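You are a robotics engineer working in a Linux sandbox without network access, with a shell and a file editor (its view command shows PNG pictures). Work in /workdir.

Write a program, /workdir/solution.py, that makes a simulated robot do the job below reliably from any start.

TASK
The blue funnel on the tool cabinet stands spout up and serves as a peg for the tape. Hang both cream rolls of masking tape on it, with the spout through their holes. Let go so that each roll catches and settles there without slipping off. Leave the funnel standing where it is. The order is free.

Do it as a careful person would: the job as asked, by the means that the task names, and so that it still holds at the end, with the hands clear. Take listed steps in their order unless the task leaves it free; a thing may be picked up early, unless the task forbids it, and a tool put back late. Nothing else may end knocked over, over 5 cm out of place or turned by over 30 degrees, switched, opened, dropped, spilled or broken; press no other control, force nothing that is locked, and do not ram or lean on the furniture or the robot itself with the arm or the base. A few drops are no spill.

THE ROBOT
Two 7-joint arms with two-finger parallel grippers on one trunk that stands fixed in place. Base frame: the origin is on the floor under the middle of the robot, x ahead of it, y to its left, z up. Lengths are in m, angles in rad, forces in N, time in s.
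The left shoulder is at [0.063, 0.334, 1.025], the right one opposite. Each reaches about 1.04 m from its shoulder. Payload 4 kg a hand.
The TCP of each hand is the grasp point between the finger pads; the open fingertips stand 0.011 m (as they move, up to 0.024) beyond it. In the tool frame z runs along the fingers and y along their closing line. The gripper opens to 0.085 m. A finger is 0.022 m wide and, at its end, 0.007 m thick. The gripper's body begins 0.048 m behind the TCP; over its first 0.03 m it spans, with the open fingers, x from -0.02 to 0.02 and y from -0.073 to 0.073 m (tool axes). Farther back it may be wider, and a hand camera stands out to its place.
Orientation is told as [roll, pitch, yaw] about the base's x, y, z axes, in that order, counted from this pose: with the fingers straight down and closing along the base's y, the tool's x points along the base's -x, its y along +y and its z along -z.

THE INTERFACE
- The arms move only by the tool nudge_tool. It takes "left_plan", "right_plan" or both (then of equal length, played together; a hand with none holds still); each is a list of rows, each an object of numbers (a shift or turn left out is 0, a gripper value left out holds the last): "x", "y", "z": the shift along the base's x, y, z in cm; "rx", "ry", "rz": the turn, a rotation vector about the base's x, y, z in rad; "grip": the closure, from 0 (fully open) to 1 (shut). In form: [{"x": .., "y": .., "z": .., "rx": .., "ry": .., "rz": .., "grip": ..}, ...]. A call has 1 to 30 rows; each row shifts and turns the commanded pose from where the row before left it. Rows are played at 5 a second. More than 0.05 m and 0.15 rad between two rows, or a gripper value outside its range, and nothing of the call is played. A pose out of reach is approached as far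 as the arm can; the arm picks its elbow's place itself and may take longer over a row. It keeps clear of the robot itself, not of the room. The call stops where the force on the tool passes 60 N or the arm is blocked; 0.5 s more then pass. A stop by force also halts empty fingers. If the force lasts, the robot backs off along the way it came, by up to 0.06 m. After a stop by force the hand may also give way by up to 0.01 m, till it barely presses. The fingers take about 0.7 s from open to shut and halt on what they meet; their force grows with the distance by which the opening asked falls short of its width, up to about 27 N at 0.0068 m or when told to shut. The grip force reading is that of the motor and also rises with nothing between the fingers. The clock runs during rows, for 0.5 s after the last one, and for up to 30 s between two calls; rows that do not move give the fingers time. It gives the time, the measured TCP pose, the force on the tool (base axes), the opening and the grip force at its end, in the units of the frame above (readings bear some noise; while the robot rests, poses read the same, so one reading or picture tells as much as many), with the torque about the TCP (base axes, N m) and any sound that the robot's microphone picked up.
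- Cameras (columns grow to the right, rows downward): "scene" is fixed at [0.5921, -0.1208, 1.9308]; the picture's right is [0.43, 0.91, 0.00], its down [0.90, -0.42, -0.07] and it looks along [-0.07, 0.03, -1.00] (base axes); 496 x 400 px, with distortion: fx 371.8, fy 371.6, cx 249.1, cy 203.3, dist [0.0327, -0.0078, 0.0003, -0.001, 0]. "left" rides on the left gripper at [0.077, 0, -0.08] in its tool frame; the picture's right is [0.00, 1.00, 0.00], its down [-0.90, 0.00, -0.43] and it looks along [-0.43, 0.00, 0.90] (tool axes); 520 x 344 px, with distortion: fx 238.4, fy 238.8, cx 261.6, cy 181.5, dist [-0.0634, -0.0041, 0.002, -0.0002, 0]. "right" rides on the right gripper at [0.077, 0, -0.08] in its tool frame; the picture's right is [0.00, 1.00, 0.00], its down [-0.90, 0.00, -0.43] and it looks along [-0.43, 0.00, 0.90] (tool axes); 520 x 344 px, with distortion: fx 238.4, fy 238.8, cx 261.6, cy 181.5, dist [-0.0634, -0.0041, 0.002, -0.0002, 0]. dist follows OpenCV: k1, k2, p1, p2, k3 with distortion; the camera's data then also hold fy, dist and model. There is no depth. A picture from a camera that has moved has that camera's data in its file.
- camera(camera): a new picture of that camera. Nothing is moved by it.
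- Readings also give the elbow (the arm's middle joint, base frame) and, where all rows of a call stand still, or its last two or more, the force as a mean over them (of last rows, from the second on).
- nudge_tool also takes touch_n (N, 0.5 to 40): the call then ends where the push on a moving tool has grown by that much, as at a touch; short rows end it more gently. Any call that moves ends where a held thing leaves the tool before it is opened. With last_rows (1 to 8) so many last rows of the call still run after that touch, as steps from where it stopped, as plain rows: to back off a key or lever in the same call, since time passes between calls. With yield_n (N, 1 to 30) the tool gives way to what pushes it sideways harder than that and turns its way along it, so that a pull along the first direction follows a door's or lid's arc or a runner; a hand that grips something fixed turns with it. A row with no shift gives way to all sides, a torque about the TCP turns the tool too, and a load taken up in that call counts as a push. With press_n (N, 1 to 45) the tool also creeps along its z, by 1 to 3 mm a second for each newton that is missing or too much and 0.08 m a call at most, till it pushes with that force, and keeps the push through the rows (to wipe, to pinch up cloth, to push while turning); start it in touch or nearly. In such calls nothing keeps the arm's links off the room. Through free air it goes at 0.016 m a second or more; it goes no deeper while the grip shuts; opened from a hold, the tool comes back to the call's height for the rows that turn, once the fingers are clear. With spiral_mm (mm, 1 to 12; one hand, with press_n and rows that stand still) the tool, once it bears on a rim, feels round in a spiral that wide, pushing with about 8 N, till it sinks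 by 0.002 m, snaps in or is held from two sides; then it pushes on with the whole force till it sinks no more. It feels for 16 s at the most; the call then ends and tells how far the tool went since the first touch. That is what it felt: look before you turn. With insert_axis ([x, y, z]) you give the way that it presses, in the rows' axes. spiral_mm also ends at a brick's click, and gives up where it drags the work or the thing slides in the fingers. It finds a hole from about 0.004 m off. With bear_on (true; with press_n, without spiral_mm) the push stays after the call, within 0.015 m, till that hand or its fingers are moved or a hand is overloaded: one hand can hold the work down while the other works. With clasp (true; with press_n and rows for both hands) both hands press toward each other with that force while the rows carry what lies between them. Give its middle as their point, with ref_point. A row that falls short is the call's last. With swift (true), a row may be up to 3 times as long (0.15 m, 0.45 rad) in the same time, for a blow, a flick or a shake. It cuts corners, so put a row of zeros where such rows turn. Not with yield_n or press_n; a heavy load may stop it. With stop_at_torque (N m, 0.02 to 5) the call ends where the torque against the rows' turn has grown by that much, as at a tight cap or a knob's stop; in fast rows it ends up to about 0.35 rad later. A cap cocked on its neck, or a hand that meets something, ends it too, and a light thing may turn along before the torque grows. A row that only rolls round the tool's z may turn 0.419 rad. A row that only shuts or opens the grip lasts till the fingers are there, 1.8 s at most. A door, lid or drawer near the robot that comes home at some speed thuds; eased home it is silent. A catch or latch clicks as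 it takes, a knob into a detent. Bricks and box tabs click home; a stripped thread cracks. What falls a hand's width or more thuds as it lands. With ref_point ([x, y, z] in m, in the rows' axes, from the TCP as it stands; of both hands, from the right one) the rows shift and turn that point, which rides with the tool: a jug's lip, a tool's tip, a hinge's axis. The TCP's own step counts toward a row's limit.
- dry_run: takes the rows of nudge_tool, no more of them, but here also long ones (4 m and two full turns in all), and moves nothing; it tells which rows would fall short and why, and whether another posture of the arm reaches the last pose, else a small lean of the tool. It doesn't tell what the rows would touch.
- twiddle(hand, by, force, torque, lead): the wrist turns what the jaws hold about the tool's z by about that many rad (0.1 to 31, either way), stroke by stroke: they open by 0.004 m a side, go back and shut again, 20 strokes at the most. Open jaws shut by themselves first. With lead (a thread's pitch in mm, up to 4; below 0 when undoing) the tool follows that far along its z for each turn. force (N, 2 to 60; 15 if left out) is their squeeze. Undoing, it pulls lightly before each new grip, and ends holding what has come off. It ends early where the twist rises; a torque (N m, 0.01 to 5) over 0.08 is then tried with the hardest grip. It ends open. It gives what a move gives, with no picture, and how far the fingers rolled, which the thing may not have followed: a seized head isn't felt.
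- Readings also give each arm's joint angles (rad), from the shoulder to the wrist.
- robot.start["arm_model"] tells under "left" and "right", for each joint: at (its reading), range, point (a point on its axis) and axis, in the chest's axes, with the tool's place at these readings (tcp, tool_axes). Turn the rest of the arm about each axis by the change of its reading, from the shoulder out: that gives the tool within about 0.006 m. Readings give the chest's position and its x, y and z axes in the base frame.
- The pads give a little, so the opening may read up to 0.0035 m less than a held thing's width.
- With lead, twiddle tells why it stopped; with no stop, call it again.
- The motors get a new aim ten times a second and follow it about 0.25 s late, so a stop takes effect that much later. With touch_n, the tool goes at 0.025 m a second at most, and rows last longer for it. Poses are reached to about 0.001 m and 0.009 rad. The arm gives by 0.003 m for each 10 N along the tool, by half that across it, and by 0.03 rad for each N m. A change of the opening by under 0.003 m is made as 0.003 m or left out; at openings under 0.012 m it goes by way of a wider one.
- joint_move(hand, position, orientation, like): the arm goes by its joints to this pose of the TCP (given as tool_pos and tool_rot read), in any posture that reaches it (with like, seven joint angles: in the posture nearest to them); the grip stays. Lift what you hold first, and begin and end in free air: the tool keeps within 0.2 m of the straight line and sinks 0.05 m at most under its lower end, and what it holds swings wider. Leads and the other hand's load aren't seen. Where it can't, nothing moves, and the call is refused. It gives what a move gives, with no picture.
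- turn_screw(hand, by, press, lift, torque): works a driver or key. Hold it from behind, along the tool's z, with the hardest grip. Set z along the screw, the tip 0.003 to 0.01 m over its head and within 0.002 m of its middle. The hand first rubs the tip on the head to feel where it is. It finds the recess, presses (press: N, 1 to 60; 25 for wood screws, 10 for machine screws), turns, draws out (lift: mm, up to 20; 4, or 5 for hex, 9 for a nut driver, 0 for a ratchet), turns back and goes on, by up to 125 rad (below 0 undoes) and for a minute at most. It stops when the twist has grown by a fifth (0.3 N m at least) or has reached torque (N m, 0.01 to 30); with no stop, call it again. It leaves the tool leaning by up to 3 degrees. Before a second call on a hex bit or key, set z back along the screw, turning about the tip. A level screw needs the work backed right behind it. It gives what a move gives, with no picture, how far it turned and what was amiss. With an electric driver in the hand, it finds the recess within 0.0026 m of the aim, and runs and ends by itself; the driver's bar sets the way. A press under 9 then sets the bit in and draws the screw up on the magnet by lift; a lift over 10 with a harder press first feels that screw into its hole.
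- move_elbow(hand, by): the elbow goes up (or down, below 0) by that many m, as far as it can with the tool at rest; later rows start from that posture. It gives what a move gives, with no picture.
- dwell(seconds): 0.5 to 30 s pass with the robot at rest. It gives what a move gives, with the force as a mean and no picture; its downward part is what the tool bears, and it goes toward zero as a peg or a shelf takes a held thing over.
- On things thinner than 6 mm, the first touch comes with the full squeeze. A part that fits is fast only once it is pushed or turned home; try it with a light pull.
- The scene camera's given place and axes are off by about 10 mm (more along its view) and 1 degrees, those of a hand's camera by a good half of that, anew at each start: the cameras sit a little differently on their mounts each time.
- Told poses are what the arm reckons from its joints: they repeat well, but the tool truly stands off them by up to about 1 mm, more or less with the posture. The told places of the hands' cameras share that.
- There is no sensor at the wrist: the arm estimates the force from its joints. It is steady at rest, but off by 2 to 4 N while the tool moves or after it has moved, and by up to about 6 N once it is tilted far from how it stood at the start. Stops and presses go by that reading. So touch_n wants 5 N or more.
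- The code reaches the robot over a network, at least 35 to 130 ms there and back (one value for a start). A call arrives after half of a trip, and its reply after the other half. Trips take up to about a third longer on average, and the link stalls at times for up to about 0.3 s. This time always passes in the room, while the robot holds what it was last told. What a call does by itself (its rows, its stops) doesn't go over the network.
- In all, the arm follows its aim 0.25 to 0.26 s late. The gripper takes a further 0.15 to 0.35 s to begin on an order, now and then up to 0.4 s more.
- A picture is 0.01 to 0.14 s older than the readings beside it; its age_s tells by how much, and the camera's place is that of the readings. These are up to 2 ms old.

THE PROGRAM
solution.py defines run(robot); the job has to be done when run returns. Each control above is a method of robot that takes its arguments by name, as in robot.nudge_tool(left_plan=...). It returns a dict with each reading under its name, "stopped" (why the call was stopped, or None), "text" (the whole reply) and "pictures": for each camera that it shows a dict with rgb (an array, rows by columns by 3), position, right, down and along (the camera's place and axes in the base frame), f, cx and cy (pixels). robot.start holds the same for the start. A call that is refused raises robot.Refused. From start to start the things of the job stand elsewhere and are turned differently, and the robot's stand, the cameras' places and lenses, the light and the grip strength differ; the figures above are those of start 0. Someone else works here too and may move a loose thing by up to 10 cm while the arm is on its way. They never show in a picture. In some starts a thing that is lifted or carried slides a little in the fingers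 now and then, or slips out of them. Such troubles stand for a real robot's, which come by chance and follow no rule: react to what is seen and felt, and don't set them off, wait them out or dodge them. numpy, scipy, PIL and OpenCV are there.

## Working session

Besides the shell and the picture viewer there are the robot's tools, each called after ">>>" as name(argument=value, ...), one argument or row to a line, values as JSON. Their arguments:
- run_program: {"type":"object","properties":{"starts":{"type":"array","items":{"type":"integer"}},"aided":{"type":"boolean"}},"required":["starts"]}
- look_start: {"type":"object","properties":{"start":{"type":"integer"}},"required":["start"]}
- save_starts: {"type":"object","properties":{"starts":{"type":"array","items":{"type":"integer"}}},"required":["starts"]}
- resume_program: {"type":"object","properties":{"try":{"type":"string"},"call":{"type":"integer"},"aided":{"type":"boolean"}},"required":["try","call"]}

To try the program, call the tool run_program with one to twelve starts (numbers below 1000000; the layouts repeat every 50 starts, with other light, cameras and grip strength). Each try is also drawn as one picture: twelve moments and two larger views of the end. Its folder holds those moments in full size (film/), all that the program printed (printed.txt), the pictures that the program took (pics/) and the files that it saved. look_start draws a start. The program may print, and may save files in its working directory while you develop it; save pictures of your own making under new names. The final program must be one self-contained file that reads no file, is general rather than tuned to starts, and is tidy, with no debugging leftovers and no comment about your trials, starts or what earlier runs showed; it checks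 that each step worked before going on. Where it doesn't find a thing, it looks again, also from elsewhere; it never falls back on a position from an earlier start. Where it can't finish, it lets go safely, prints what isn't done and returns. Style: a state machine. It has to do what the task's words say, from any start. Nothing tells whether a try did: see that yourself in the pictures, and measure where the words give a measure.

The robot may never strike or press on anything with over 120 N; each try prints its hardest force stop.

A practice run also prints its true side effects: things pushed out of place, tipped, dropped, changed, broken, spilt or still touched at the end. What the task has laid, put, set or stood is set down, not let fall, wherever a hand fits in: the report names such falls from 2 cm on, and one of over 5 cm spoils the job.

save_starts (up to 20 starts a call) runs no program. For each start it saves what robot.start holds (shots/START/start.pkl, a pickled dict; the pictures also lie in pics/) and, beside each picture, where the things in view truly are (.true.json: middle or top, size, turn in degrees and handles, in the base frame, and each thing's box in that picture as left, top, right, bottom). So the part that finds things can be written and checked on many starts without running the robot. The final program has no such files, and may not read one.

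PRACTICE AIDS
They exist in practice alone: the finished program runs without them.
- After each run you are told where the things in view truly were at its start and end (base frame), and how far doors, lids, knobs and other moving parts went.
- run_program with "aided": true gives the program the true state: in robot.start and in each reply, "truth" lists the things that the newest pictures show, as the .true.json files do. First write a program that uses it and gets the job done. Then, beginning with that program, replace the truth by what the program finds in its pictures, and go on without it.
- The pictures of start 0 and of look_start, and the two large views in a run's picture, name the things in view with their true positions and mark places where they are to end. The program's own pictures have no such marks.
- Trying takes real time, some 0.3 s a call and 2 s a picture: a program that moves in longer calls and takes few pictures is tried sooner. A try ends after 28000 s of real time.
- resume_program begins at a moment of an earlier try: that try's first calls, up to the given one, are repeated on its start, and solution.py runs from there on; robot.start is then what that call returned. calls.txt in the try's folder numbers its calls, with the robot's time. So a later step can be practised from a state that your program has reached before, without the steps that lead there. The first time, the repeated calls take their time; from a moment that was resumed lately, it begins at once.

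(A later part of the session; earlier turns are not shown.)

>>> run_program(
  starts=[79,24,25,26,27,28,56,57,69,70,71,52],
  aided=true,
)

```text
start 79: the program ran to its end; ended at 113 s after 66 calls; force stops 0; side effects: none; picture: runs/013_start79/film.png
truly, at the start (base frame, m): masking tape middle [0.717, -0.241, 0.972], turned 33.0 degrees; funnel middle [0.839, 0.166, 1.022], turned -85.0 degrees; masking tape middle [0.579, 0.223, 0.972], turned -46.0 degrees; left supply cupboard door middle [0.509, -0.788, 0.92], turned to 0.0 degrees (shut 0.0, open 105.0)
truly, at the end (base frame, m): masking tape middle [0.837, 0.173, 1.005], turned 66.0 degrees; funnel middle [0.838, 0.165, 1.022], turned -86.0 degrees; masking tape middle [0.836, 0.174, 1.03], turned -45.0 degrees
truly, parts that move: left supply cupboard door turns from 0 (shut) to 105 (open) degrees: 0 at the start, 0 to 0 on the way, 0 at the end; top tool cabinet drawer slides from 0 (shut) to 375 (open) mm: 0 at the start, 0 to 0 on the way, 0 at the end; second tool cabinet drawer slides from 0 (shut) to 375 (open) mm: 0 at the start, 0 to 0 on the way, 0 at the end; third tool cabinet drawer slides from 0 (shut) to 375 (open) mm: 0 at the start, 0 to 0 on the way, 0 at the end
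scenario relay 1
Both rolls hang on the funnel.

start 24: the program ran to its end; ended at 86 s after 49 calls; force stops 0; side effects: none; picture: runs/013_start24/film.png
truly, at the start (base frame, m): masking tape middle [0.54, -0.122, 0.972], turned 38.0 degrees; funnel middle [0.714, -0.027, 1.022], turned 112.0 degrees; masking tape middle [0.552, 0.122, 0.972], turned 3.0 degrees; top tool cabinet drawer middle [0.568, 0.0, 0.863], slid to 0.0 (shut 0.0, open 0.375)
truly, at the end (base frame, m): masking tape middle [0.717, -0.032, 1.03], turned 38.0 degrees; funnel middle [0.713, -0.023, 1.022], turned 112.0 degrees; masking tape middle [0.717, -0.034, 1.005], turned -7.0 degrees
truly, parts that move: top tool cabinet drawer slides from 0 (shut) to 375 (open) mm: 0 at the start, 0 to 0 on the way, 0 at the end; second tool cabinet drawer slides from 0 (shut) to 375 (open) mm: 0 at the start, 0 to 0 on the way, 0 at the end; third tool cabinet drawer slides from 0 (shut) to 375 (open) mm: 0 at the start, 0 to 0 on the way, 0 at the end
scenario none 0
Both rolls hang on the funnel.

start 25: the program ran to its end; ended at 77 s after 48 calls; force stops 0; side effects: none; picture: runs/013_start25/film.png
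truly, at the start (base frame, m): masking tape middle [0.532, 0.029, 0.972], turned 52.0 degrees; funnel middle [0.774, 0.211, 1.022], turned 38.0 degrees; masking tape middle [0.47, 0.209, 0.972], turned 113.0 degrees; top tool cabinet drawer middle [0.518, 0.05, 0.863], slid to 0.0 (shut 0.0, open 0.375)
truly, at the end (base frame, m): masking tape middle [0.766, 0.207, 1.03], turned 83.0 degrees; funnel middle [0.774, 0.213, 1.022], turned 37.0 degrees; masking tape middle [0.766, 0.205, 1.005], turned 127.0 degrees; left supply cupboard door middle [0.409, -0.738, 0.92], turned to 0.0 degrees (shut 0.0, open 105.0)
truly, parts that move: top tool cabinet drawer slides from 0 (shut) to 375 (open) mm: 0 at the start, 0 to 0 on the way, 0 at the end; left supply cupboard door turns from 0 (shut) to 105 (open) degrees: 0 at the start, 0 to 0 on the way, 0 at the end; second tool cabinet drawer slides from 0 (shut) to 375 (open) mm: 0 at the start, 0 to 0 on the way, 0 at the end; third tool cabinet drawer slides from 0 (shut) to 375 (open) mm: 0 at the start, 0 to 0 on the way, 0 at the end
scenario none 0
Both rolls hang on the funnel.

start 26: the program ran to its end; ended at 87 s after 51 calls; force stops 0; side effects: none; picture: runs/013_start26/film.png
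truly, at the start (base frame, m): masking tape middle [0.521, -0.238, 0.972], turned 69.0 degrees; funnel middle [0.631, -0.062, 1.022], turned -73.0 degrees; masking tape middle [0.613, 0.201, 0.972], turned 173.0 degrees; top tool cabinet drawer middle [0.568, -0.05, 0.863], slid to 0.0 (shut 0.0, open 0.375)
truly, at the end (base frame, m): masking tape middle [0.629, -0.05, 1.005], turned 77.0 degrees; funnel middle [0.632, -0.059, 1.022], turned -73.0 degrees; masking tape middle [0.631, -0.052, 1.03], turned 154.0 degrees
truly, parts that move: top tool cabinet drawer slides from 0 (shut) to 375 (open) mm: 0 at the start, 0 to 0 on the way, 0 at the end; second tool cabinet drawer slides from 0 (shut) to 375 (open) mm: 0 at the start, 0 to 0 on the way, 0 at the end; third tool cabinet drawer slides from 0 (shut) to 375 (open) mm: 0 at the start, 0 to 0 on the way, 0 at the end
scenario none 0
approach: the roll lies otherwise than planned for
Both rolls hang on the funnel.

start 27: the program ran to its end; ended at 92 s after 55 calls; force stops 0; side effects: none; picture: runs/013_start27/film.png
truly, at the start (base frame, m): masking tape middle [0.524, -0.014, 0.972], turned -122.0 degrees; funnel middle [0.761, 0.029, 1.022], turned -70.0 degrees; masking tape middle [0.535, 0.226, 0.972], turned -22.0 degrees; top tool cabinet drawer middle [0.568, -0.05, 0.863], slid to 0.0 (shut 0.0, open 0.375)
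truly, at the end (base frame, m): masking tape middle [0.758, 0.038, 1.005], turned -99.0 degrees; funnel middle [0.762, 0.03, 1.022], turned -70.0 degrees; masking tape middle [0.759, 0.04, 1.03], turned -44.0 degrees
truly, parts that move: top tool cabinet drawer slides from 0 (shut) to 375 (open) mm: 0 at the start, 0 to 0 on the way, 0 at the end; second tool cabinet drawer slides from 0 (shut) to 375 (open) mm: 0 at the start, 0 to 0 on the way, 0 at the end; third tool cabinet drawer slides from 0 (shut) to 375 (open) mm: 0 at the start, 0 to 0 on the way, 0 at the end
scenario none 0
align: the roll has moved
Both rolls hang on the funnel.

start 28: the program ran to its end; ended at 89 s after 54 calls; force stops 0; side effects: none; picture: runs/013_start28/film.png
truly, at the start (base frame, m): masking tape middle [0.514, -0.242, 0.972], turned 72.0 degrees; funnel middle [0.742, 0.199, 1.022], turned 110.0 degrees; masking tape middle [0.715, -0.106, 0.972], turned 157.0 degrees; top tool cabinet drawer middle [0.568, 0.0, 0.863], slid to 0.0 (shut 0.0, open 0.375)
truly, at the end (base frame, m): masking tape middle [0.745, 0.191, 1.005], turned 112.0 degrees; funnel middle [0.742, 0.2, 1.022], turned 111.0 degrees; masking tape middle [0.747, 0.192, 1.03], turned 174.0 degrees
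truly, parts that move: top tool cabinet drawer slides from 0 (shut) to 375 (open) mm: 0 at the start, 0 to 0 on the way, 0 at the end; second tool cabinet drawer slides from 0 (shut) to 375 (open) mm: 0 at the start, 0 to 0 on the way, 0 at the end; third tool cabinet drawer slides from 0 (shut) to 375 (open) mm: 0 at the start, 0 to 0 on the way, 0 at the end
scenario none 0
align: the roll has moved
Both rolls hang on the funnel.

start 56: the program ran to its end; ended at 88 s after 54 calls; force stops 0; side effects: none; picture: runs/013_start56/film.png
truly, at the start (base frame, m): masking tape middle [0.53, -0.17, 0.972], turned 146.0 degrees; funnel middle [0.711, -0.126, 1.022], turned -146.0 degrees; masking tape middle [0.516, 0.2, 0.972], turned 58.0 degrees; top tool cabinet drawer middle [0.568, -0.05, 0.863], slid to 0.0 (shut 0.0, open 0.375)
truly, at the end (base frame, m): masking tape middle [0.717, -0.115, 1.03], turned 134.0 degrees; funnel middle [0.709, -0.123, 1.022], turned -145.0 degrees; masking tape middle [0.717, -0.117, 1.005], turned 35.0 degrees
truly, parts that move: top tool cabinet drawer slides from 0 (shut) to 375 (open) mm: 0 at the start, 0 to 0 on the way, 0 at the end; second tool cabinet drawer slides from 0 (shut) to 375 (open) mm: 0 at the start, 0 to 0 on the way, 0 at the end; third tool cabinet drawer slides from 0 (shut) to 375 (open) mm: 0 at the start, 0 to 0 on the way, 0 at the end
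scenario none 0
align: the roll has moved
Both rolls hang on the funnel.

start 57: the program ran to its end; ended at 88 s after 54 calls; force stops 0; side effects: none; picture: runs/013_start57/film.png
truly, at the start (base frame, m): masking tape middle [0.622, -0.037, 0.972], turned 129.0 degrees; funnel middle [0.793, 0.15, 1.022], turned -155.0 degrees; masking tape middle [0.594, 0.215, 0.972], turned 32.0 degrees
truly, at the end (base frame, m): masking tape middle [0.802, 0.153, 1.007], turned 133.0 degrees; funnel middle [0.793, 0.148, 1.022], turned -154.0 degrees; masking tape middle [0.803, 0.152, 1.032], turned -24.0 degrees
truly, parts that move: top tool cabinet drawer slides from 0 (shut) to 375 (open) mm: 0 at the start, 0 to 0 on the way, 0 at the end; second tool cabinet drawer slides from 0 (shut) to 375 (open) mm: 0 at the start, 0 to 0 on the way, 0 at the end; third tool cabinet drawer slides from 0 (shut) to 375 (open) mm: 0 at the start, 0 to 0 on the way, 0 at the end
scenario none 0
align: the roll has moved
Both rolls hang on the funnel.

start 69: the program ran to its end; ended at 77 s after 48 calls; force stops 0; side effects: none; picture: runs/013_start69/film.png
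truly, at the start (base frame, m): masking tape middle [0.578, -0.053, 0.972], turned 102.0 degrees; funnel middle [0.776, 0.127, 1.022], turned 72.0 degrees; masking tape middle [0.505, 0.107, 0.972], turned -39.0 degrees; top tool cabinet drawer middle [0.568, 0.0, 0.863], slid to 0.0 (shut 0.0, open 0.375)
truly, at the end (base frame, m): masking tape middle [0.773, 0.117, 1.005], turned 133.0 degrees; funnel middle [0.776, 0.128, 1.022], turned 72.0 degrees; masking tape middle [0.774, 0.117, 1.03], turned -47.0 degrees
truly, parts that move: top tool cabinet drawer slides from 0 (shut) to 375 (open) mm: 0 at the start, 0 to 0 on the way, 0 at the end; second tool cabinet drawer slides from 0 (shut) to 375 (open) mm: 0 at the start, 0 to 0 on the way, 0 at the end; third tool cabinet drawer slides from 0 (shut) to 375 (open) mm: 0 at the start, 0 to 0 on the way, 0 at the end
scenario none 0
Both rolls hang on the funnel.

start 70: the program ran to its end; ended at 80 s after 48 calls; force stops 0; side effects: none; picture: runs/013_start70/film.png
truly, at the start (base frame, m): masking tape middle [0.588, -0.119, 0.972], turned -52.0 degrees; funnel middle [0.791, 0.151, 1.022], turned 72.0 degrees; masking tape middle [0.606, 0.192, 0.972], turned 40.0 degrees
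truly, at the end (base frame, m): masking tape middle [0.788, 0.144, 1.005], turned -17.0 degrees; funnel middle [0.791, 0.154, 1.022], turned 73.0 degrees; masking tape middle [0.789, 0.146, 1.03], turned 25.0 degrees
truly, parts that move: top tool cabinet drawer slides from 0 (shut) to 375 (open) mm: 0 at the start, 0 to 0 on the way, 0 at the end; second tool cabinet drawer slides from 0 (shut) to 375 (open) mm: 0 at the start, 0 to 0 on the way, 0 at the end; third tool cabinet drawer slides from 0 (shut) to 375 (open) mm: 0 at the start, 0 to 0 on the way, 0 at the end
scenario none 0
Both rolls hang on the funnel.

start 71: the program ran to its end; ended at 110 s after 60 calls; force stops 0; side effects: none; picture: runs/013_start71/film.png
truly, at the start (base frame, m): masking tape middle [0.607, -0.162, 0.972], turned -35.0 degrees; funnel middle [0.728, 0.093, 1.022], turned 57.0 degrees; masking tape middle [0.56, 0.237, 0.972], turned -100.0 degrees; top tool cabinet drawer middle [0.518, 0.0, 0.863], slid to 0.0 (shut 0.0, open 0.375)
truly, at the end (base frame, m): masking tape middle [0.721, 0.084, 1.007], turned -16.0 degrees; funnel middle [0.727, 0.091, 1.022], turned 56.0 degrees; masking tape middle [0.722, 0.08, 1.032], turned -128.0 degrees
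truly, parts that move: top tool cabinet drawer slides from 0 (shut) to 375 (open) mm: 0 at the start, 0 to 0 on the way, 0 at the end; second tool cabinet drawer slides from 0 (shut) to 375 (open) mm: 0 at the start, 0 to 0 on the way, 0 at the end; third tool cabinet drawer slides from 0 (shut) to 375 (open) mm: 0 at the start, 0 to 0 on the way, 0 at the end
scenario none 0
approach: the roll lies otherwise than planned for
plan: no hand can get at a roll
align: the roll has moved
Both rolls hang on the funnel.

start 52: the program ran to its end; ended at 83 s after 48 calls; force stops 0; side effects: none; picture: runs/013_start52/film.png
truly, at the start (base frame, m): masking tape middle [0.606, -0.304, 0.972], turned 76.0 degrees; funnel middle [0.782, 0.03, 1.022], turned 103.0 degrees; masking tape middle [0.552, -0.099, 0.972], turned -104.0 degrees; left supply cupboard door middle [0.459, -0.838, 0.92], turned to 0.0 degrees (shut 0.0, open 105.0); top tool cabinet drawer middle [0.568, -0.05, 0.863], slid to 0.0 (shut 0.0, open 0.375)
truly, at the end (base frame, m): masking tape middle [0.794, 0.025, 1.03], turned 116.0 degrees; funnel middle [0.782, 0.033, 1.022], turned 103.0 degrees; masking tape middle [0.785, 0.023, 1.005], turned -79.0 degrees
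truly, parts that move: left supply cupboard door turns from 0 (shut) to 105 (open) degrees: 0 at the start, 0 to 0 on the way, 0 at the end; top tool cabinet drawer slides from 0 (shut) to 375 (open) mm: 0 at the start, 0 to 0 on the way, 0 at the end; second tool cabinet drawer slides from 0 (shut) to 375 (open) mm: 0 at the start, 0 to 0 on the way, 0 at the end; third tool cabinet drawer slides from 0 (shut) to 375 (open) mm: 0 at the start, 0 to 0 on the way, 0 at the end
scenario none 0
Both rolls hang on the funnel.
```

```bash
cd /workdir; ls; ls runs; wc -l dev/p*.py; cat build.sh
```

```text
__pycache__
build.sh
dev
m.png
m0.png
m1.png
m2.png
meas.py
mont.py
pics
runs
shots
solution.py
start0
003_start0
004_start0
005_start6
005_start7
006_start0
006_start2
006_start3
007_start0
008_start1
008_start10
008_start2
008_start3
008_start4
008_start5
008_start8
008_start9
009_start11
009_start12
009_start13
009_start14
009_start15
009_start16
009_start17
009_start18
009_start19
009_start20
009_start21
009_start4
010_start22
010_start23
010_start29
010_start54
010_start61
010_start62
010_start63
010_start64
010_start65
010_start66
010_start67
010_start68
011_start100
011_start101
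011_start103
011_start108
011_start109
011_start110
011_start111
011_start112
012_start103
012_start110
012_start111
012_start150
012_start151
012_start155
012_start158
012_start159
012_start165
012_start79
013_start24
013_start25
013_start26
013_start27
013_start28
013_start52
013_start56
013_start57
013_start69
013_start70
013_start71
013_start79
   50 dev/p1_head.py
  302 dev/p2_vision.py
  156 dev/p3_plan.py
  484 dev/p4_job.py
  992 total
#!/bin/bash
# usage: build.sh [extra files appended]
cd /workdir; cat dev/p1_head.py dev/p2_vision.py dev/p3_plan.py dev/p4_job.py > dev/core.py; cat dev/core.py "$@" > solution.py; python3 -m py_compile solution.py
python3 dev/lint.py
```

```bash
cd /workdir; cat dev/p1_head.py dev/p2_vision.py
```

```text
"""Hang both rolls of masking tape on the spout of the upturned funnel.

A roll is wider than the gripper, so it is pinched by its wall, one finger in the hole. The hand
tilts back along the wall, which keeps its body off the spout and its camera above the roll. The
held roll and the funnel are measured in the same picture, so the camera's mounting error cancels.
Lengths are in m, angles in rad, places in the base frame unless said otherwise.
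"""
from dataclasses import dataclass
from enum import Enum, auto
from itertools import product

import cv2
import numpy as np
from scipy.ndimage import map_coordinates, maximum_filter
from scipy.spatial.transform import Rotation

UP = np.array([0.0, 0.0, 1.0])

# The things.
ROLLS = 2
ROLL_OUTER, ROLL_CORE, ROLL_HOLE, ROLL_WIDTH = 0.056, 0.041, 0.038, 0.025
FUNNEL_BASE, FUNNEL_NECK, SPOUT_RADIUS = 0.0575, 0.009, 0.007
CONE_HEIGHT, FUNNEL_HEIGHT = 0.070, 0.125
SEAT = 0.032                  # height above the funnel's base at which the cone fills a roll's hole
ROCKER = 0.039                # a roll rocks on the cone about a point this far under its middle
MAT = 0.96                    # height of the tool cabinet's top
RIM_HEIGHT, CLUTTER_HEIGHT = 0.012, 0.07

# The hand.
MAX_OPENING = 0.085
FINGER_REACH, FINGER_WIDTH = 0.0235, 0.022
HAND_BOXES = np.array([       # opposite corners, tool frame
    [[-0.011, -0.042, -0.020], [0.011, 0.042, 0.021]],      # fingers
    [[-0.020, -0.070, -0.110], [0.020, 0.070, -0.020]],     # linkage
    [[-0.047, -0.047, -0.360], [0.047, 0.047, -0.080]],     # body and wrist
    [[0.030, -0.030, -0.130], [0.105, 0.030, -0.060]]])     # camera
SIDES = {"left": 1, "right": -1}

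# The way of working.
GRIP_DEPTH = 0.015            # how far the fingertips reach down the roll's wall
GRIP_AHEAD, GRIP_ASIDE = 0.008, 0.0465                      # the roll's middle, from the TCP
STRADDLE = 0.062              # opening with which the fingers go down round the wall
HOVER = 0.035                 # height above the grip for the last look
TRAVEL = MAT + FUNNEL_HEIGHT + 0.03                         # height of a carried roll's middle
SIGHTING, INSPECTION = 0.18, 0.10                           # how far short of the funnel to look at it
TOUCH = 7.0                   # push (N) that ends a guarded move
TILTS = (0.6, 0.7, 0.8, 0.9)
TURNS = np.linspace(-1.0, 1.0, 11)                          # headings, off the line from the shoulder
MAX_SETBACKS = 10


# ---------------------------------------------------------------------------------- geometry

def unit(v):
    return v / np.linalg.norm(v, axis=-1, keepdims=True)


def angle_between(a, b):
    return float(np.arccos(np.clip(unit(a) @ unit(b), -1.0, 1.0)))


def swing(a, b):
    """The smallest rotation that takes direction a to direction b."""
    axis = np.cross(a, b)
    return Rotation.from_rotvec(axis * angle_between(a, b) / max(np.linalg.norm(axis), 1e-9)).as_matrix()


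def forward(heading):
    return np.array([np.cos(heading), np.sin(heading), 0.0])


def spokes(count):
    """Level unit vectors, evenly spread round a circle."""
    angles = np.linspace(0.0, 2 * np.pi, count, endpoint=False)
    return np.stack([np.cos(angles), np.sin(angles), np.zeros(count)], axis=1)


def level_distance(a, b):
    return np.linalg.norm((a - b)[..., :2], axis=-1)


def at_height(point, height):
    return np.array([point[0], point[1], height])


@dataclass(eq=False)
class Roll:
    centre: np.ndarray
    normal: np.ndarray
    support: float = 0.0      # share of its outline that the picture confirms

    @property
    def lean(self):
        return angle_between(self.normal, UP)

    @property
    def half_height(self):
        return ROLL_WIDTH / 2 * np.cos(self.lean) + ROLL_OUTER * np.sin(self.lean)


# ------------------------------------------------------------------------------------ vision

LIGHT, WARMTH, BLUE, LOG_LIGHT, BLUE_SHARE = range(5)
PLAN_STEP = 0.003
PLAN_X, PLAN_Y = np.arange(0.28, 1.08, PLAN_STEP), np.arange(-0.56, 0.56, PLAN_STEP)


class View:
    """A picture with its camera; rise corrects the camera's told height."""

    def __init__(self, picture, rise=0.0):
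        self.origin = np.asarray(picture["position"], float) + rise * UP
        self.axes = np.array([picture[k] for k in ("right", "down", "along")], float)
        self.focal = np.array([picture["f"], picture.get("fy", picture["f"])], float)
        self.middle = np.array([picture["cx"], picture["cy"]], float)
        self.dist = np.asarray(picture.get("dist", np.zeros(5)), float)
        rgb = cv2.GaussianBlur(np.asarray(picture["rgb"], np.float32), (0, 0), 0.7)
        red, blue = rgb[..., 0], rgb[..., 2]
        self.layers = [red / 150, np.maximum(red - blue, -20) / 60, np.maximum(blue - red, 0) / 120,
                       np.log(red + 25), (blue - red) / (blue + 25)]

    def project(self, points):
        """Pixels of points; those far outside the lens's field land off the picture."""
        local = (points - self.origin) @ self.axes.T
        depth = np.maximum(local[..., 2], 1e-3)
        x, y = local[..., 0] / depth, local[..., 1] / depth
        r2 = np.minimum(x * x + y * y, 3.0)
        k1, k2, p1, p2, k3 = self.dist
        gain = 1 + r2 * (k1 + r2 * (k2 + r2 * k3))
        u = x * gain + 2 * p1 * x * y + p2 * (r2 + 2 * x * x)
        v = y * gain + 2 * p2 * x * y + p1 * (r2 + 2 * y * y)
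        return np.stack([u, v], axis=-1) * self.focal + self.middle

    def sample(self, layer, pixels):
        """The layer's values at these pixels, NaN off the picture."""
        return map_coordinates(self.layers[layer], [pixels[..., 1], pixels[..., 0]], order=1, cval=np.nan)

    def is_blue(self, points):
        return self.sample(BLUE_SHARE, self.project(points)) > 0.28

    def pixel_size(self, point):
        return max(float((point - self.origin) @ self.axes[2]), 0.05) / self.focal[0]

    def is_close(self, point):
        """Whether a roll's card core is more than a blur there."""
        return self.pixel_size(point) * self.focal[0] < 0.36


def plan_grid(height):
    """Points that cover the level plane before the robot."""
    x, y = np.meshgrid(PLAN_X, PLAN_Y, indexing="ij")
    return np.stack([x, y, np.full_like(x, height)], axis=-1)


def peaks(grid, score, least, count):
    """The grid's points at the highest local peaks of the score."""
    where = (score > least) & (score == maximum_filter(score, 21))
    return grid[where][np.argsort(-score[where])[:count]]


def circle_edge(centre, radial, normal, radius, falls, layer):
    """Edge samples on a circle: points, tangents, the way in which the layer falls, the layer."""
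    return centre + radius * radial, np.cross(normal, radial), falls * radial, np.full(len(radial), layer)


def roll_outline(view, centre, normal):
    """The edges of a roll that face the camera: outside, hole and, from near, the card core."""
    radial = spokes(72) @ swing(UP, normal).T
    top, bottom = centre + normal * ROLL_WIDTH / 2, centre - normal * ROLL_WIDTH / 2
    toward = radial @ (view.origin - top)
    low_rim = bottom + ROLL_HOLE * radial
    sight = view.origin - low_rim
    through = low_rim + sight * (ROLL_WIDTH / (sight @ normal))[:, None]
    inner_wall = np.linalg.norm(through - top, axis=1) < ROLL_HOLE
    hole_layer = WARMTH if view.is_close(centre) else LIGHT
    edges = [circle_edge(top, radial[toward <= ROLL_OUTER], normal, ROLL_OUTER, 1, LIGHT),
             circle_edge(bottom, radial[toward > ROLL_OUTER], normal, ROLL_OUTER, 1, LIGHT),
             circle_edge(top, radial[toward >= ROLL_HOLE], normal, ROLL_HOLE, -1, hole_layer),
             circle_edge(bottom, radial[inner_wall], normal, ROLL_HOLE, -1, hole_layer)]
    if view.is_close(centre):
        edges.append(circle_edge(top, radial, normal, ROLL_CORE, 1, WARMTH))
    return edges


def funnel_outline(view, foot, normal):
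    """The edges of the upright funnel: its base and the flanks of its cone and spout."""
    offset = view.origin - foot
    away, bearing = max(np.hypot(*offset[:2]), 1e-6), np.arctan2(offset[1], offset[0])
    slope = (FUNNEL_BASE - FUNNEL_NECK) / CONE_HEIGHT
    radial = spokes(72)
    radial = radial[radial @ offset > FUNNEL_BASE - slope * offset[2]]
    edges = [circle_edge(foot + 0.002 * UP, radial, normal, FUNNEL_BASE, 1, BLUE)]
    for radius, taper, heights in ((FUNNEL_BASE, slope, np.linspace(0.01, 0.064, 10)),
                                   (SPOUT_RADIUS, 0.0, np.linspace(0.08, 0.12, 6))):
        grazing = (radius - taper * offset[2]) / away
        if abs(grazing) < 0.9:
            for out in (forward(bearing + np.arccos(grazing)), forward(bearing - np.arccos(grazing))):
                each = np.ones((len(heights), 1))
                edges.append((foot + np.outer(radius - taper * heights, out) + np.outer(heights, UP),
                              each * (UP - taper * out), each * (out + taper * UP), np.full(len(heights), BLUE)))
    return edges


def find_edges(view, pixels, normals, layers, reach):
    """How far along each normal a clear fall of its layer lies (px), NaN where there is none."""
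    steps = np.arange(-reach - 1.5, reach + 1.6, 0.5)
    sideways = normals[:, ::-1] * [1, -1]
    lines = (pixels[:, None, None] + np.array([-1, 0, 1])[:, None, None] * sideways[:, None, None]
             + steps[:, None] * normals[:, None, None])
    profile = np.empty(lines.shape[:3])
    for layer in np.unique(layers):
        profile[layers == layer] = view.sample(layer, lines[layers == layer])
    fall = np.nan_to_num((profile[..., :-4] - profile[..., 4:]).mean(axis=1))
    askew = np.abs(profile[:, 0] - profile[:, 2])[:, 3:-3]
    before, here, after = fall[:, :-2], fall[:, 1:-1], fall[:, 2:]
    peak = (here > 0.08) & (here >= before) & (here > after) & (askew < 0.6 * here)
    merit = peak * np.clip(here, 0, 0.4) * np.exp(-0.5 * (steps[3:-3] / reach) ** 2)
    rows, best = np.arange(len(pixels)), merit.argmax(axis=1)
    a, b, c = before[rows, best], here[rows, best], after[rows, best]
    shift = steps[3:-3][best] + 0.25 * (a - c) / np.minimum(a - 2 * b + c, -1e-6)
    return np.where(peak[rows, best], shift, np.nan)


def fit_outline(view, outline, centre, normal, reach, rise=1e-4, lean=1e-4):
    """Slides an outline onto the edges within reach of it; gives centre, normal and support.

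    rise and lean are how far its height and its normal may be off at the outset.
    """
    leeway = np.array([0.03, 0.03, rise, lean, lean, 0.3])     # the last: px by which blur moves edges
    state, support = np.zeros(6), 0.0

    def pose():
        return centre + state[:3], Rotation.from_rotvec([state[3], state[4], 0]).apply(normal)

    for span in np.maximum(reach / view.pixel_size(centre) * np.array([1, 1, 0.7, 0.5, 0.35, 0.25, 0, 0]), 2.5):
        points, tangents, falls, layers = map(np.concatenate, zip(*outline(view, *pose())))
        pixels = view.project(points)

        def flow(motion):
            return (view.project(points + 1e-4 * motion) - pixels) / 1e-4

        normals = unit(flow(tangents)[:, ::-1] * [1, -1] + 1e-9)
        normals *= np.sign(np.sum(normals * flow(falls), axis=1))[:, None]
        miss = find_edges(view, pixels, normals, layers, np.ceil(span)) - state[5]
        found = np.isfinite(miss)
        support = float(np.sum(np.abs(miss[found]) < 1.2) / len(miss))
        if found.sum() < 12:
            break
        motions = list(np.eye(3)) + [np.cross(axis, points - pose()[0]) for axis in np.eye(3)[:2]]
        slopes = [np.sum(flow(motion) * normals, axis=1) for motion in motions] + [np.ones(len(points))]
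        jacobian, miss, step = np.stack(slopes, axis=1)[found], miss[found], np.zeros(6)
        for _ in range(4):
            weight = 1 / (1 + ((miss - jacobian @ step) / (0.4 * span)) ** 2) ** 2
            step = np.linalg.solve(jacobian.T @ (jacobian * weight[:, None]) + np.diag(leeway ** -2.0),
                                   jacobian.T @ (weight * miss) - state / leeway ** 2)
        state += step
    return (*pose(), support)


def fit_roll(view, guess):
    """The roll's pose near the guess. From afar only its place on the level plane can be told."""
    if view.is_close(guess.centre):
        return Roll(*fit_outline(view, roll_outline, guess.centre, guess.normal, 0.012, rise=0.02, lean=0.1))
    return Roll(*fit_outline(view, roll_outline, guess.centre, guess.normal, 0.012))


def ring_spots(view, height):
    """Places on a level plane with a light ring of a roll's size round a dark hole."""
    grid = plan_grid(height)
    margin = int(0.08 / PLAN_STEP)
    light = np.pad(view.sample(LOG_LIGHT, view.project(grid)), margin, constant_values=np.nan)

    def shifted(offset):
        i, j = margin + np.round(offset[:2] / PLAN_STEP).astype(int)
        return light[i:i + grid.shape[0], j:j + grid.shape[1]]

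    contrast = [shifted(0.048 * s) - np.maximum(shifted(0.018 * s), shifted(0.076 * s)) for s in spokes(20)]
    score = np.clip(np.nan_to_num(contrast) / 0.45, 0, 1).mean(axis=0).astype(np.float32)
    return peaks(grid, cv2.GaussianBlur(score, (0, 0), 1.5), 0.3, 3)


def find_rolls(view):
    """The rolls in the picture, on the mat or at the funnel's height, the clearest first."""
    fits = [fit_roll(view, Roll(spot - ROLL_WIDTH / 2 * UP, UP))
            for underside in (0.0, SEAT, SEAT + ROLL_WIDTH)
            for spot in ring_spots(view, MAT + underside + ROLL_WIDTH)]
    rolls = []
    for roll in sorted(fits, key=lambda r: -r.support):
        if roll.support > 0.38 and all(level_distance(roll.centre, r.centre) > 0.045 for r in rolls):
            rolls.append(roll)
    return rolls


def rings_funnel(view, roll):
    """Whether the funnel shows in the roll's hole."""
    hole = roll.centre + ROLL_WIDTH / 2 * roll.normal + np.vstack([0.008 * spokes(8), 0.018 * spokes(16)])
    return view.is_blue(hole).mean() > 0.4


def is_hung(view, roll):
    off_mat = roll.centre[2] - roll.half_height > MAT + 0.008
    return rings_funnel(view, roll) and (off_mat or not view.is_close(roll.centre))


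def foot_under(roll):
    """The middle of the funnel's base, told from a roll that hangs on it."""
    return at_height(roll.centre - ROCKER * roll.normal, MAT)


def on_mat(view, roll):
    """The loose roll with its lowest edge on the mat, and level unless it clearly leans."""
    rested = Roll(roll.centre, roll.normal if roll.lean > 0.12 else UP, roll.support)
    sight = roll.centre - view.origin
    rested.centre = view.origin + sight * (MAT + rested.half_height - view.origin[2]) / sight[2]
    return rested


def height_error(view):
    """By how much the camera is told too high, judged by the nearest loose roll; 0 without one."""
    rolls = [roll for roll in find_rolls(view) if view.is_close(roll.centre) and not rings_funnel(view, roll)]
    if not rolls:
        return 0.0
    roll = min(rolls, key=lambda r: level_distance(r.centre, view.origin))
    return roll.centre[2] - on_mat(view, roll).centre[2]


def find_funnel(view):
    """The middle of the bare funnel's base, or None."""
    grid = plan_grid(MAT)
    blue = cv2.morphologyEx(view.is_blue(grid).astype(np.uint8), cv2.MORPH_CLOSE, np.ones((5, 5)))
    depth = cv2.distanceTransform(blue, cv2.DIST_L2, 5) * PLAN_STEP
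    fits = [fit_outline(view, funnel_outline, spot, UP, 0.025) for spot in peaks(grid, depth, 0.028, 6)]
    foot, _, support = max(fits, key=lambda fit: fit[2], default=(None, None, 0.0))
    return foot if support > 0.45 else None


def find_obstacles(view, peg):
    """Points on the other blue things: the cabinet's long low rim, and small things that stand on it."""
    grid = plan_grid(MAT + RIM_HEIGHT)
    blue = view.is_blue(grid) & (level_distance(grid, peg) > FUNNEL_BASE + 0.025)
    count, labels, stats, _ = cv2.connectedComponentsWithStats(blue.astype(np.uint8))
    rim, clutter = [np.empty((0, 3))], [np.empty((0, 3))]
    for label in range(1, count):
        points = grid[labels == label]
        if max(stats[label, 2:4]) * PLAN_STEP > 0.1:
            rim.append(points[::5])
        elif len(points) > 5:
            column = np.vstack([0.02 * spokes(6) + at_height(points.mean(axis=0), MAT + share * CLUTTER_HEIGHT)
                                for share in (0.3, 0.65, 1.0)])
            clutter.append(column)
    return np.vstack(rim), np.vstack(clutter)
```

```bash
cd /workdir; cat dev/p3_plan.py
```

```text
# ---------------------------------------------------------------------------------- planning

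def hand_axes(heading, tilt):
    """The tool's axes with the fingers pointing down and ahead, and the camera on top."""
    x = np.cos(tilt) * forward(heading) + np.sin(tilt) * UP
    z = np.sin(tilt) * forward(heading) - np.cos(tilt) * UP
    return np.stack([x, np.cross(z, x), z], axis=1)


@dataclass(frozen=True)
class Grip:
    """A way to hold a roll: by which hand, how tilted, and on which side of the hand the hole lies."""
    hand: str
    tilt: float
    side: int

    def pose(self, roll, heading):
        """The TCP's place and axes when it holds the roll so."""
        tips_below = FINGER_REACH * np.cos(self.tilt) + FINGER_WIDTH / 2 * np.sin(self.tilt)
        offset = (-GRIP_AHEAD * forward(heading) - self.side * GRIP_ASIDE * forward(heading + np.pi / 2)
                  + (ROLL_WIDTH / 2 - GRIP_DEPTH + tips_below) * UP)
        lean = swing(UP, roll.normal)
        return roll.centre + lean @ offset, lean @ hand_axes(heading, self.tilt)


@dataclass
class Plan:
    cost: float
    roll: Roll
    grip: Grip
    pick_heading: float
    place_heading: float
    stopover: np.ndarray = None     # where to set the roll down for the other hand, if it can't be hung


def excess(value, scale):
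    return (max(value, 0.0) / scale) ** 2


def hand_gap(place, axes, points):
    """The least distance between the hand and the points."""
    if not len(points):
        return np.inf
    local = ((points - place) @ axes)[:, None]
    outside = np.maximum(np.maximum(HAND_BOXES[:, 0] - local, local - HAND_BOXES[:, 1]), 0)
    return float(np.linalg.norm(outside, axis=2).min())


def roll_points(roll):
    return roll.centre + (ROLL_OUTER * spokes(24) + ROLL_WIDTH / 2 * UP) @ swing(UP, roll.normal).T


def funnel_points(peg, loaded):
    heights = np.linspace(0.005, FUNNEL_HEIGHT, 9)
    radii = np.interp(heights, [0.0, CONE_HEIGHT], [FUNNEL_BASE, FUNNEL_NECK])
    if loaded:
        radii[heights < SEAT + 1.5 * ROLL_WIDTH] = ROLL_OUTER
    return np.vstack([peg + radius * spokes(16) + height * UP for radius, height in zip(radii, heights)])


class ArmShape:
    """The arm's shoulder and link lengths, to judge how easy a pose is with the elbow up."""

    def __init__(self, start, hand):
        model = start["arm_model"][hand]
        shoulder, elbow, wrist = np.array(model["point"])[[1, 3, 5]]
        self.shoulder = np.array(start["chest position"]) + shoulder @ np.array(start["chest axes"])
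        self.upper, self.fore = np.linalg.norm(elbow - shoulder), np.linalg.norm(wrist - elbow)
        self.hand = np.linalg.norm(np.array(model["tcp"]) - wrist)

    def bearing(self, point):
        return float(np.arctan2(*(point - self.shoulder)[1::-1]))

    def strain(self, place, axes):
        """Zero for an easy pose, more near full stretch or a straight wrist, infinite out of reach."""
        wrist = place - self.hand * axes[:, 2] - self.shoulder
        span, out = np.linalg.norm(wrist), np.hypot(*wrist[:2])
        spare = self.upper + self.fore - span
        if spare < 0.015 or span < 0.27:
            return np.inf
        pitch = np.arctan2(out, wrist[2]) + np.arccos(
            (span ** 2 + self.fore ** 2 - self.upper ** 2) / (2 * span * self.fore))
        ahead = at_height(wrist, 0.0) / out
        bend = angle_between(np.sin(pitch) * ahead + np.cos(pitch) * UP, axes[:, 2])
        bend_down = (np.cos(pitch) * ahead - np.sin(pitch) * UP) @ axes[:, 2]
        return (excess(0.06 - spare, 0.025) + excess(0.4 - bend, 0.15) + excess(0.15 - bend_down, 0.12)
                + excess(0.22 - out, 0.06))


class Planner:
    """Chooses the hand, the grip and the headings that keep the arm easy and the hand clear."""

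    def __init__(self, shapes, world):
        self.shapes, self.world = shapes, world

    def crowding(self, place, axes, things):
        corners = place + np.array([c for box in HAND_BOXES for c in product(*box.T)]) @ axes.T
        gap = hand_gap(place, axes, things)
        if gap < 0.002 or corners[:, 2].min() < MAT + 0.003:
            return np.inf
        return excess(0.045 - gap, 0.008) + excess(0.015 - hand_gap(place, axes, self.world.rim), 0.008)

    def best_heading(self, grip, roll, things, stand_off=0.0):
        """Cost and heading for holding the roll where it is, above that, and stand_off short of that."""
        shape, best = self.shapes[grip.hand], (np.inf, 0.0)
        for turn in sorted(TURNS, key=abs):
            heading = shape.bearing(roll.centre) + turn
            place, axes = grip.pose(roll, heading)
            above = place + (TRAVEL - roll.centre[2]) * UP
            cost = excess(abs(turn), 0.6) + max(
                shape.strain(p, axes) for p in (place, above, above - stand_off * forward(heading)))
            if cost < best[0]:
                best = min(best, (cost + self.crowding(place, axes, things), heading))
        return best

    def transfer(self, roll, stopover=None, hands=SIDES):
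        """The best plan to bring the roll to the funnel, or to the stopover, with one hand."""
        world = self.world
        others = np.vstack([world.clutter] + [roll_points(r) for r in world.loose if r is not roll])
        everything = np.vstack([others, funnel_points(world.peg, world.top is not None)])
        plans = []
        for grip in (Grip(*choice) for choice in product(hands, TILTS, (1, -1))):
            if stopover is None:
                goal = Roll(world.peg + (SEAT + ROLL_WIDTH / 2 + 0.008) * UP, UP)
                place_cost, place_heading = self.best_heading(grip, goal, others, SIGHTING)
            else:
                place_cost, place_heading = self.best_heading(grip, Roll(stopover, UP), everything)
            pick_cost, pick_heading = self.best_heading(grip, roll, everything)
            cost = pick_cost + place_cost + excess(abs(grip.tilt - 0.7), 0.15)
            plans.append(Plan(cost, roll, grip, pick_heading, place_heading, stopover))
        return min(plans, key=lambda plan: plan.cost)

    def relay(self, roll):
        """The best plan to set the roll down on the way, where the other hand can take it on."""
        world = self.world
        taken = np.vstack([world.rim, world.clutter, funnel_points(world.peg, False)]
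                          + [roll_points(r) for r in world.loose if r is not roll])
        best = Plan(np.inf, roll, None, 0.0, 0.0)
        for share, nearer in product((0.3, 0.45, 0.6), (0.08, 0.0)):
            spot = at_height(roll.centre + share * (world.peg - roll.centre), MAT + ROLL_WIDTH / 2)
            spot -= nearer * unit(at_height(spot, 0.0))
            if level_distance(taken, spot).min() > ROLL_OUTER + 0.03:
                plan = self.transfer(roll, spot)
                if plan.cost < best.cost:
                    plan.cost += self.transfer(Roll(spot, UP)).cost
                    best = min(best, plan, key=lambda p: p.cost)
        return best

    def choose(self, rolls):
        """The best plan for one of these rolls, or None."""
        for way in (self.transfer, self.relay):
            plan = min(map(way, rolls), key=lambda p: p.cost)
            if np.isfinite(plan.cost):
                return plan
        return None
```

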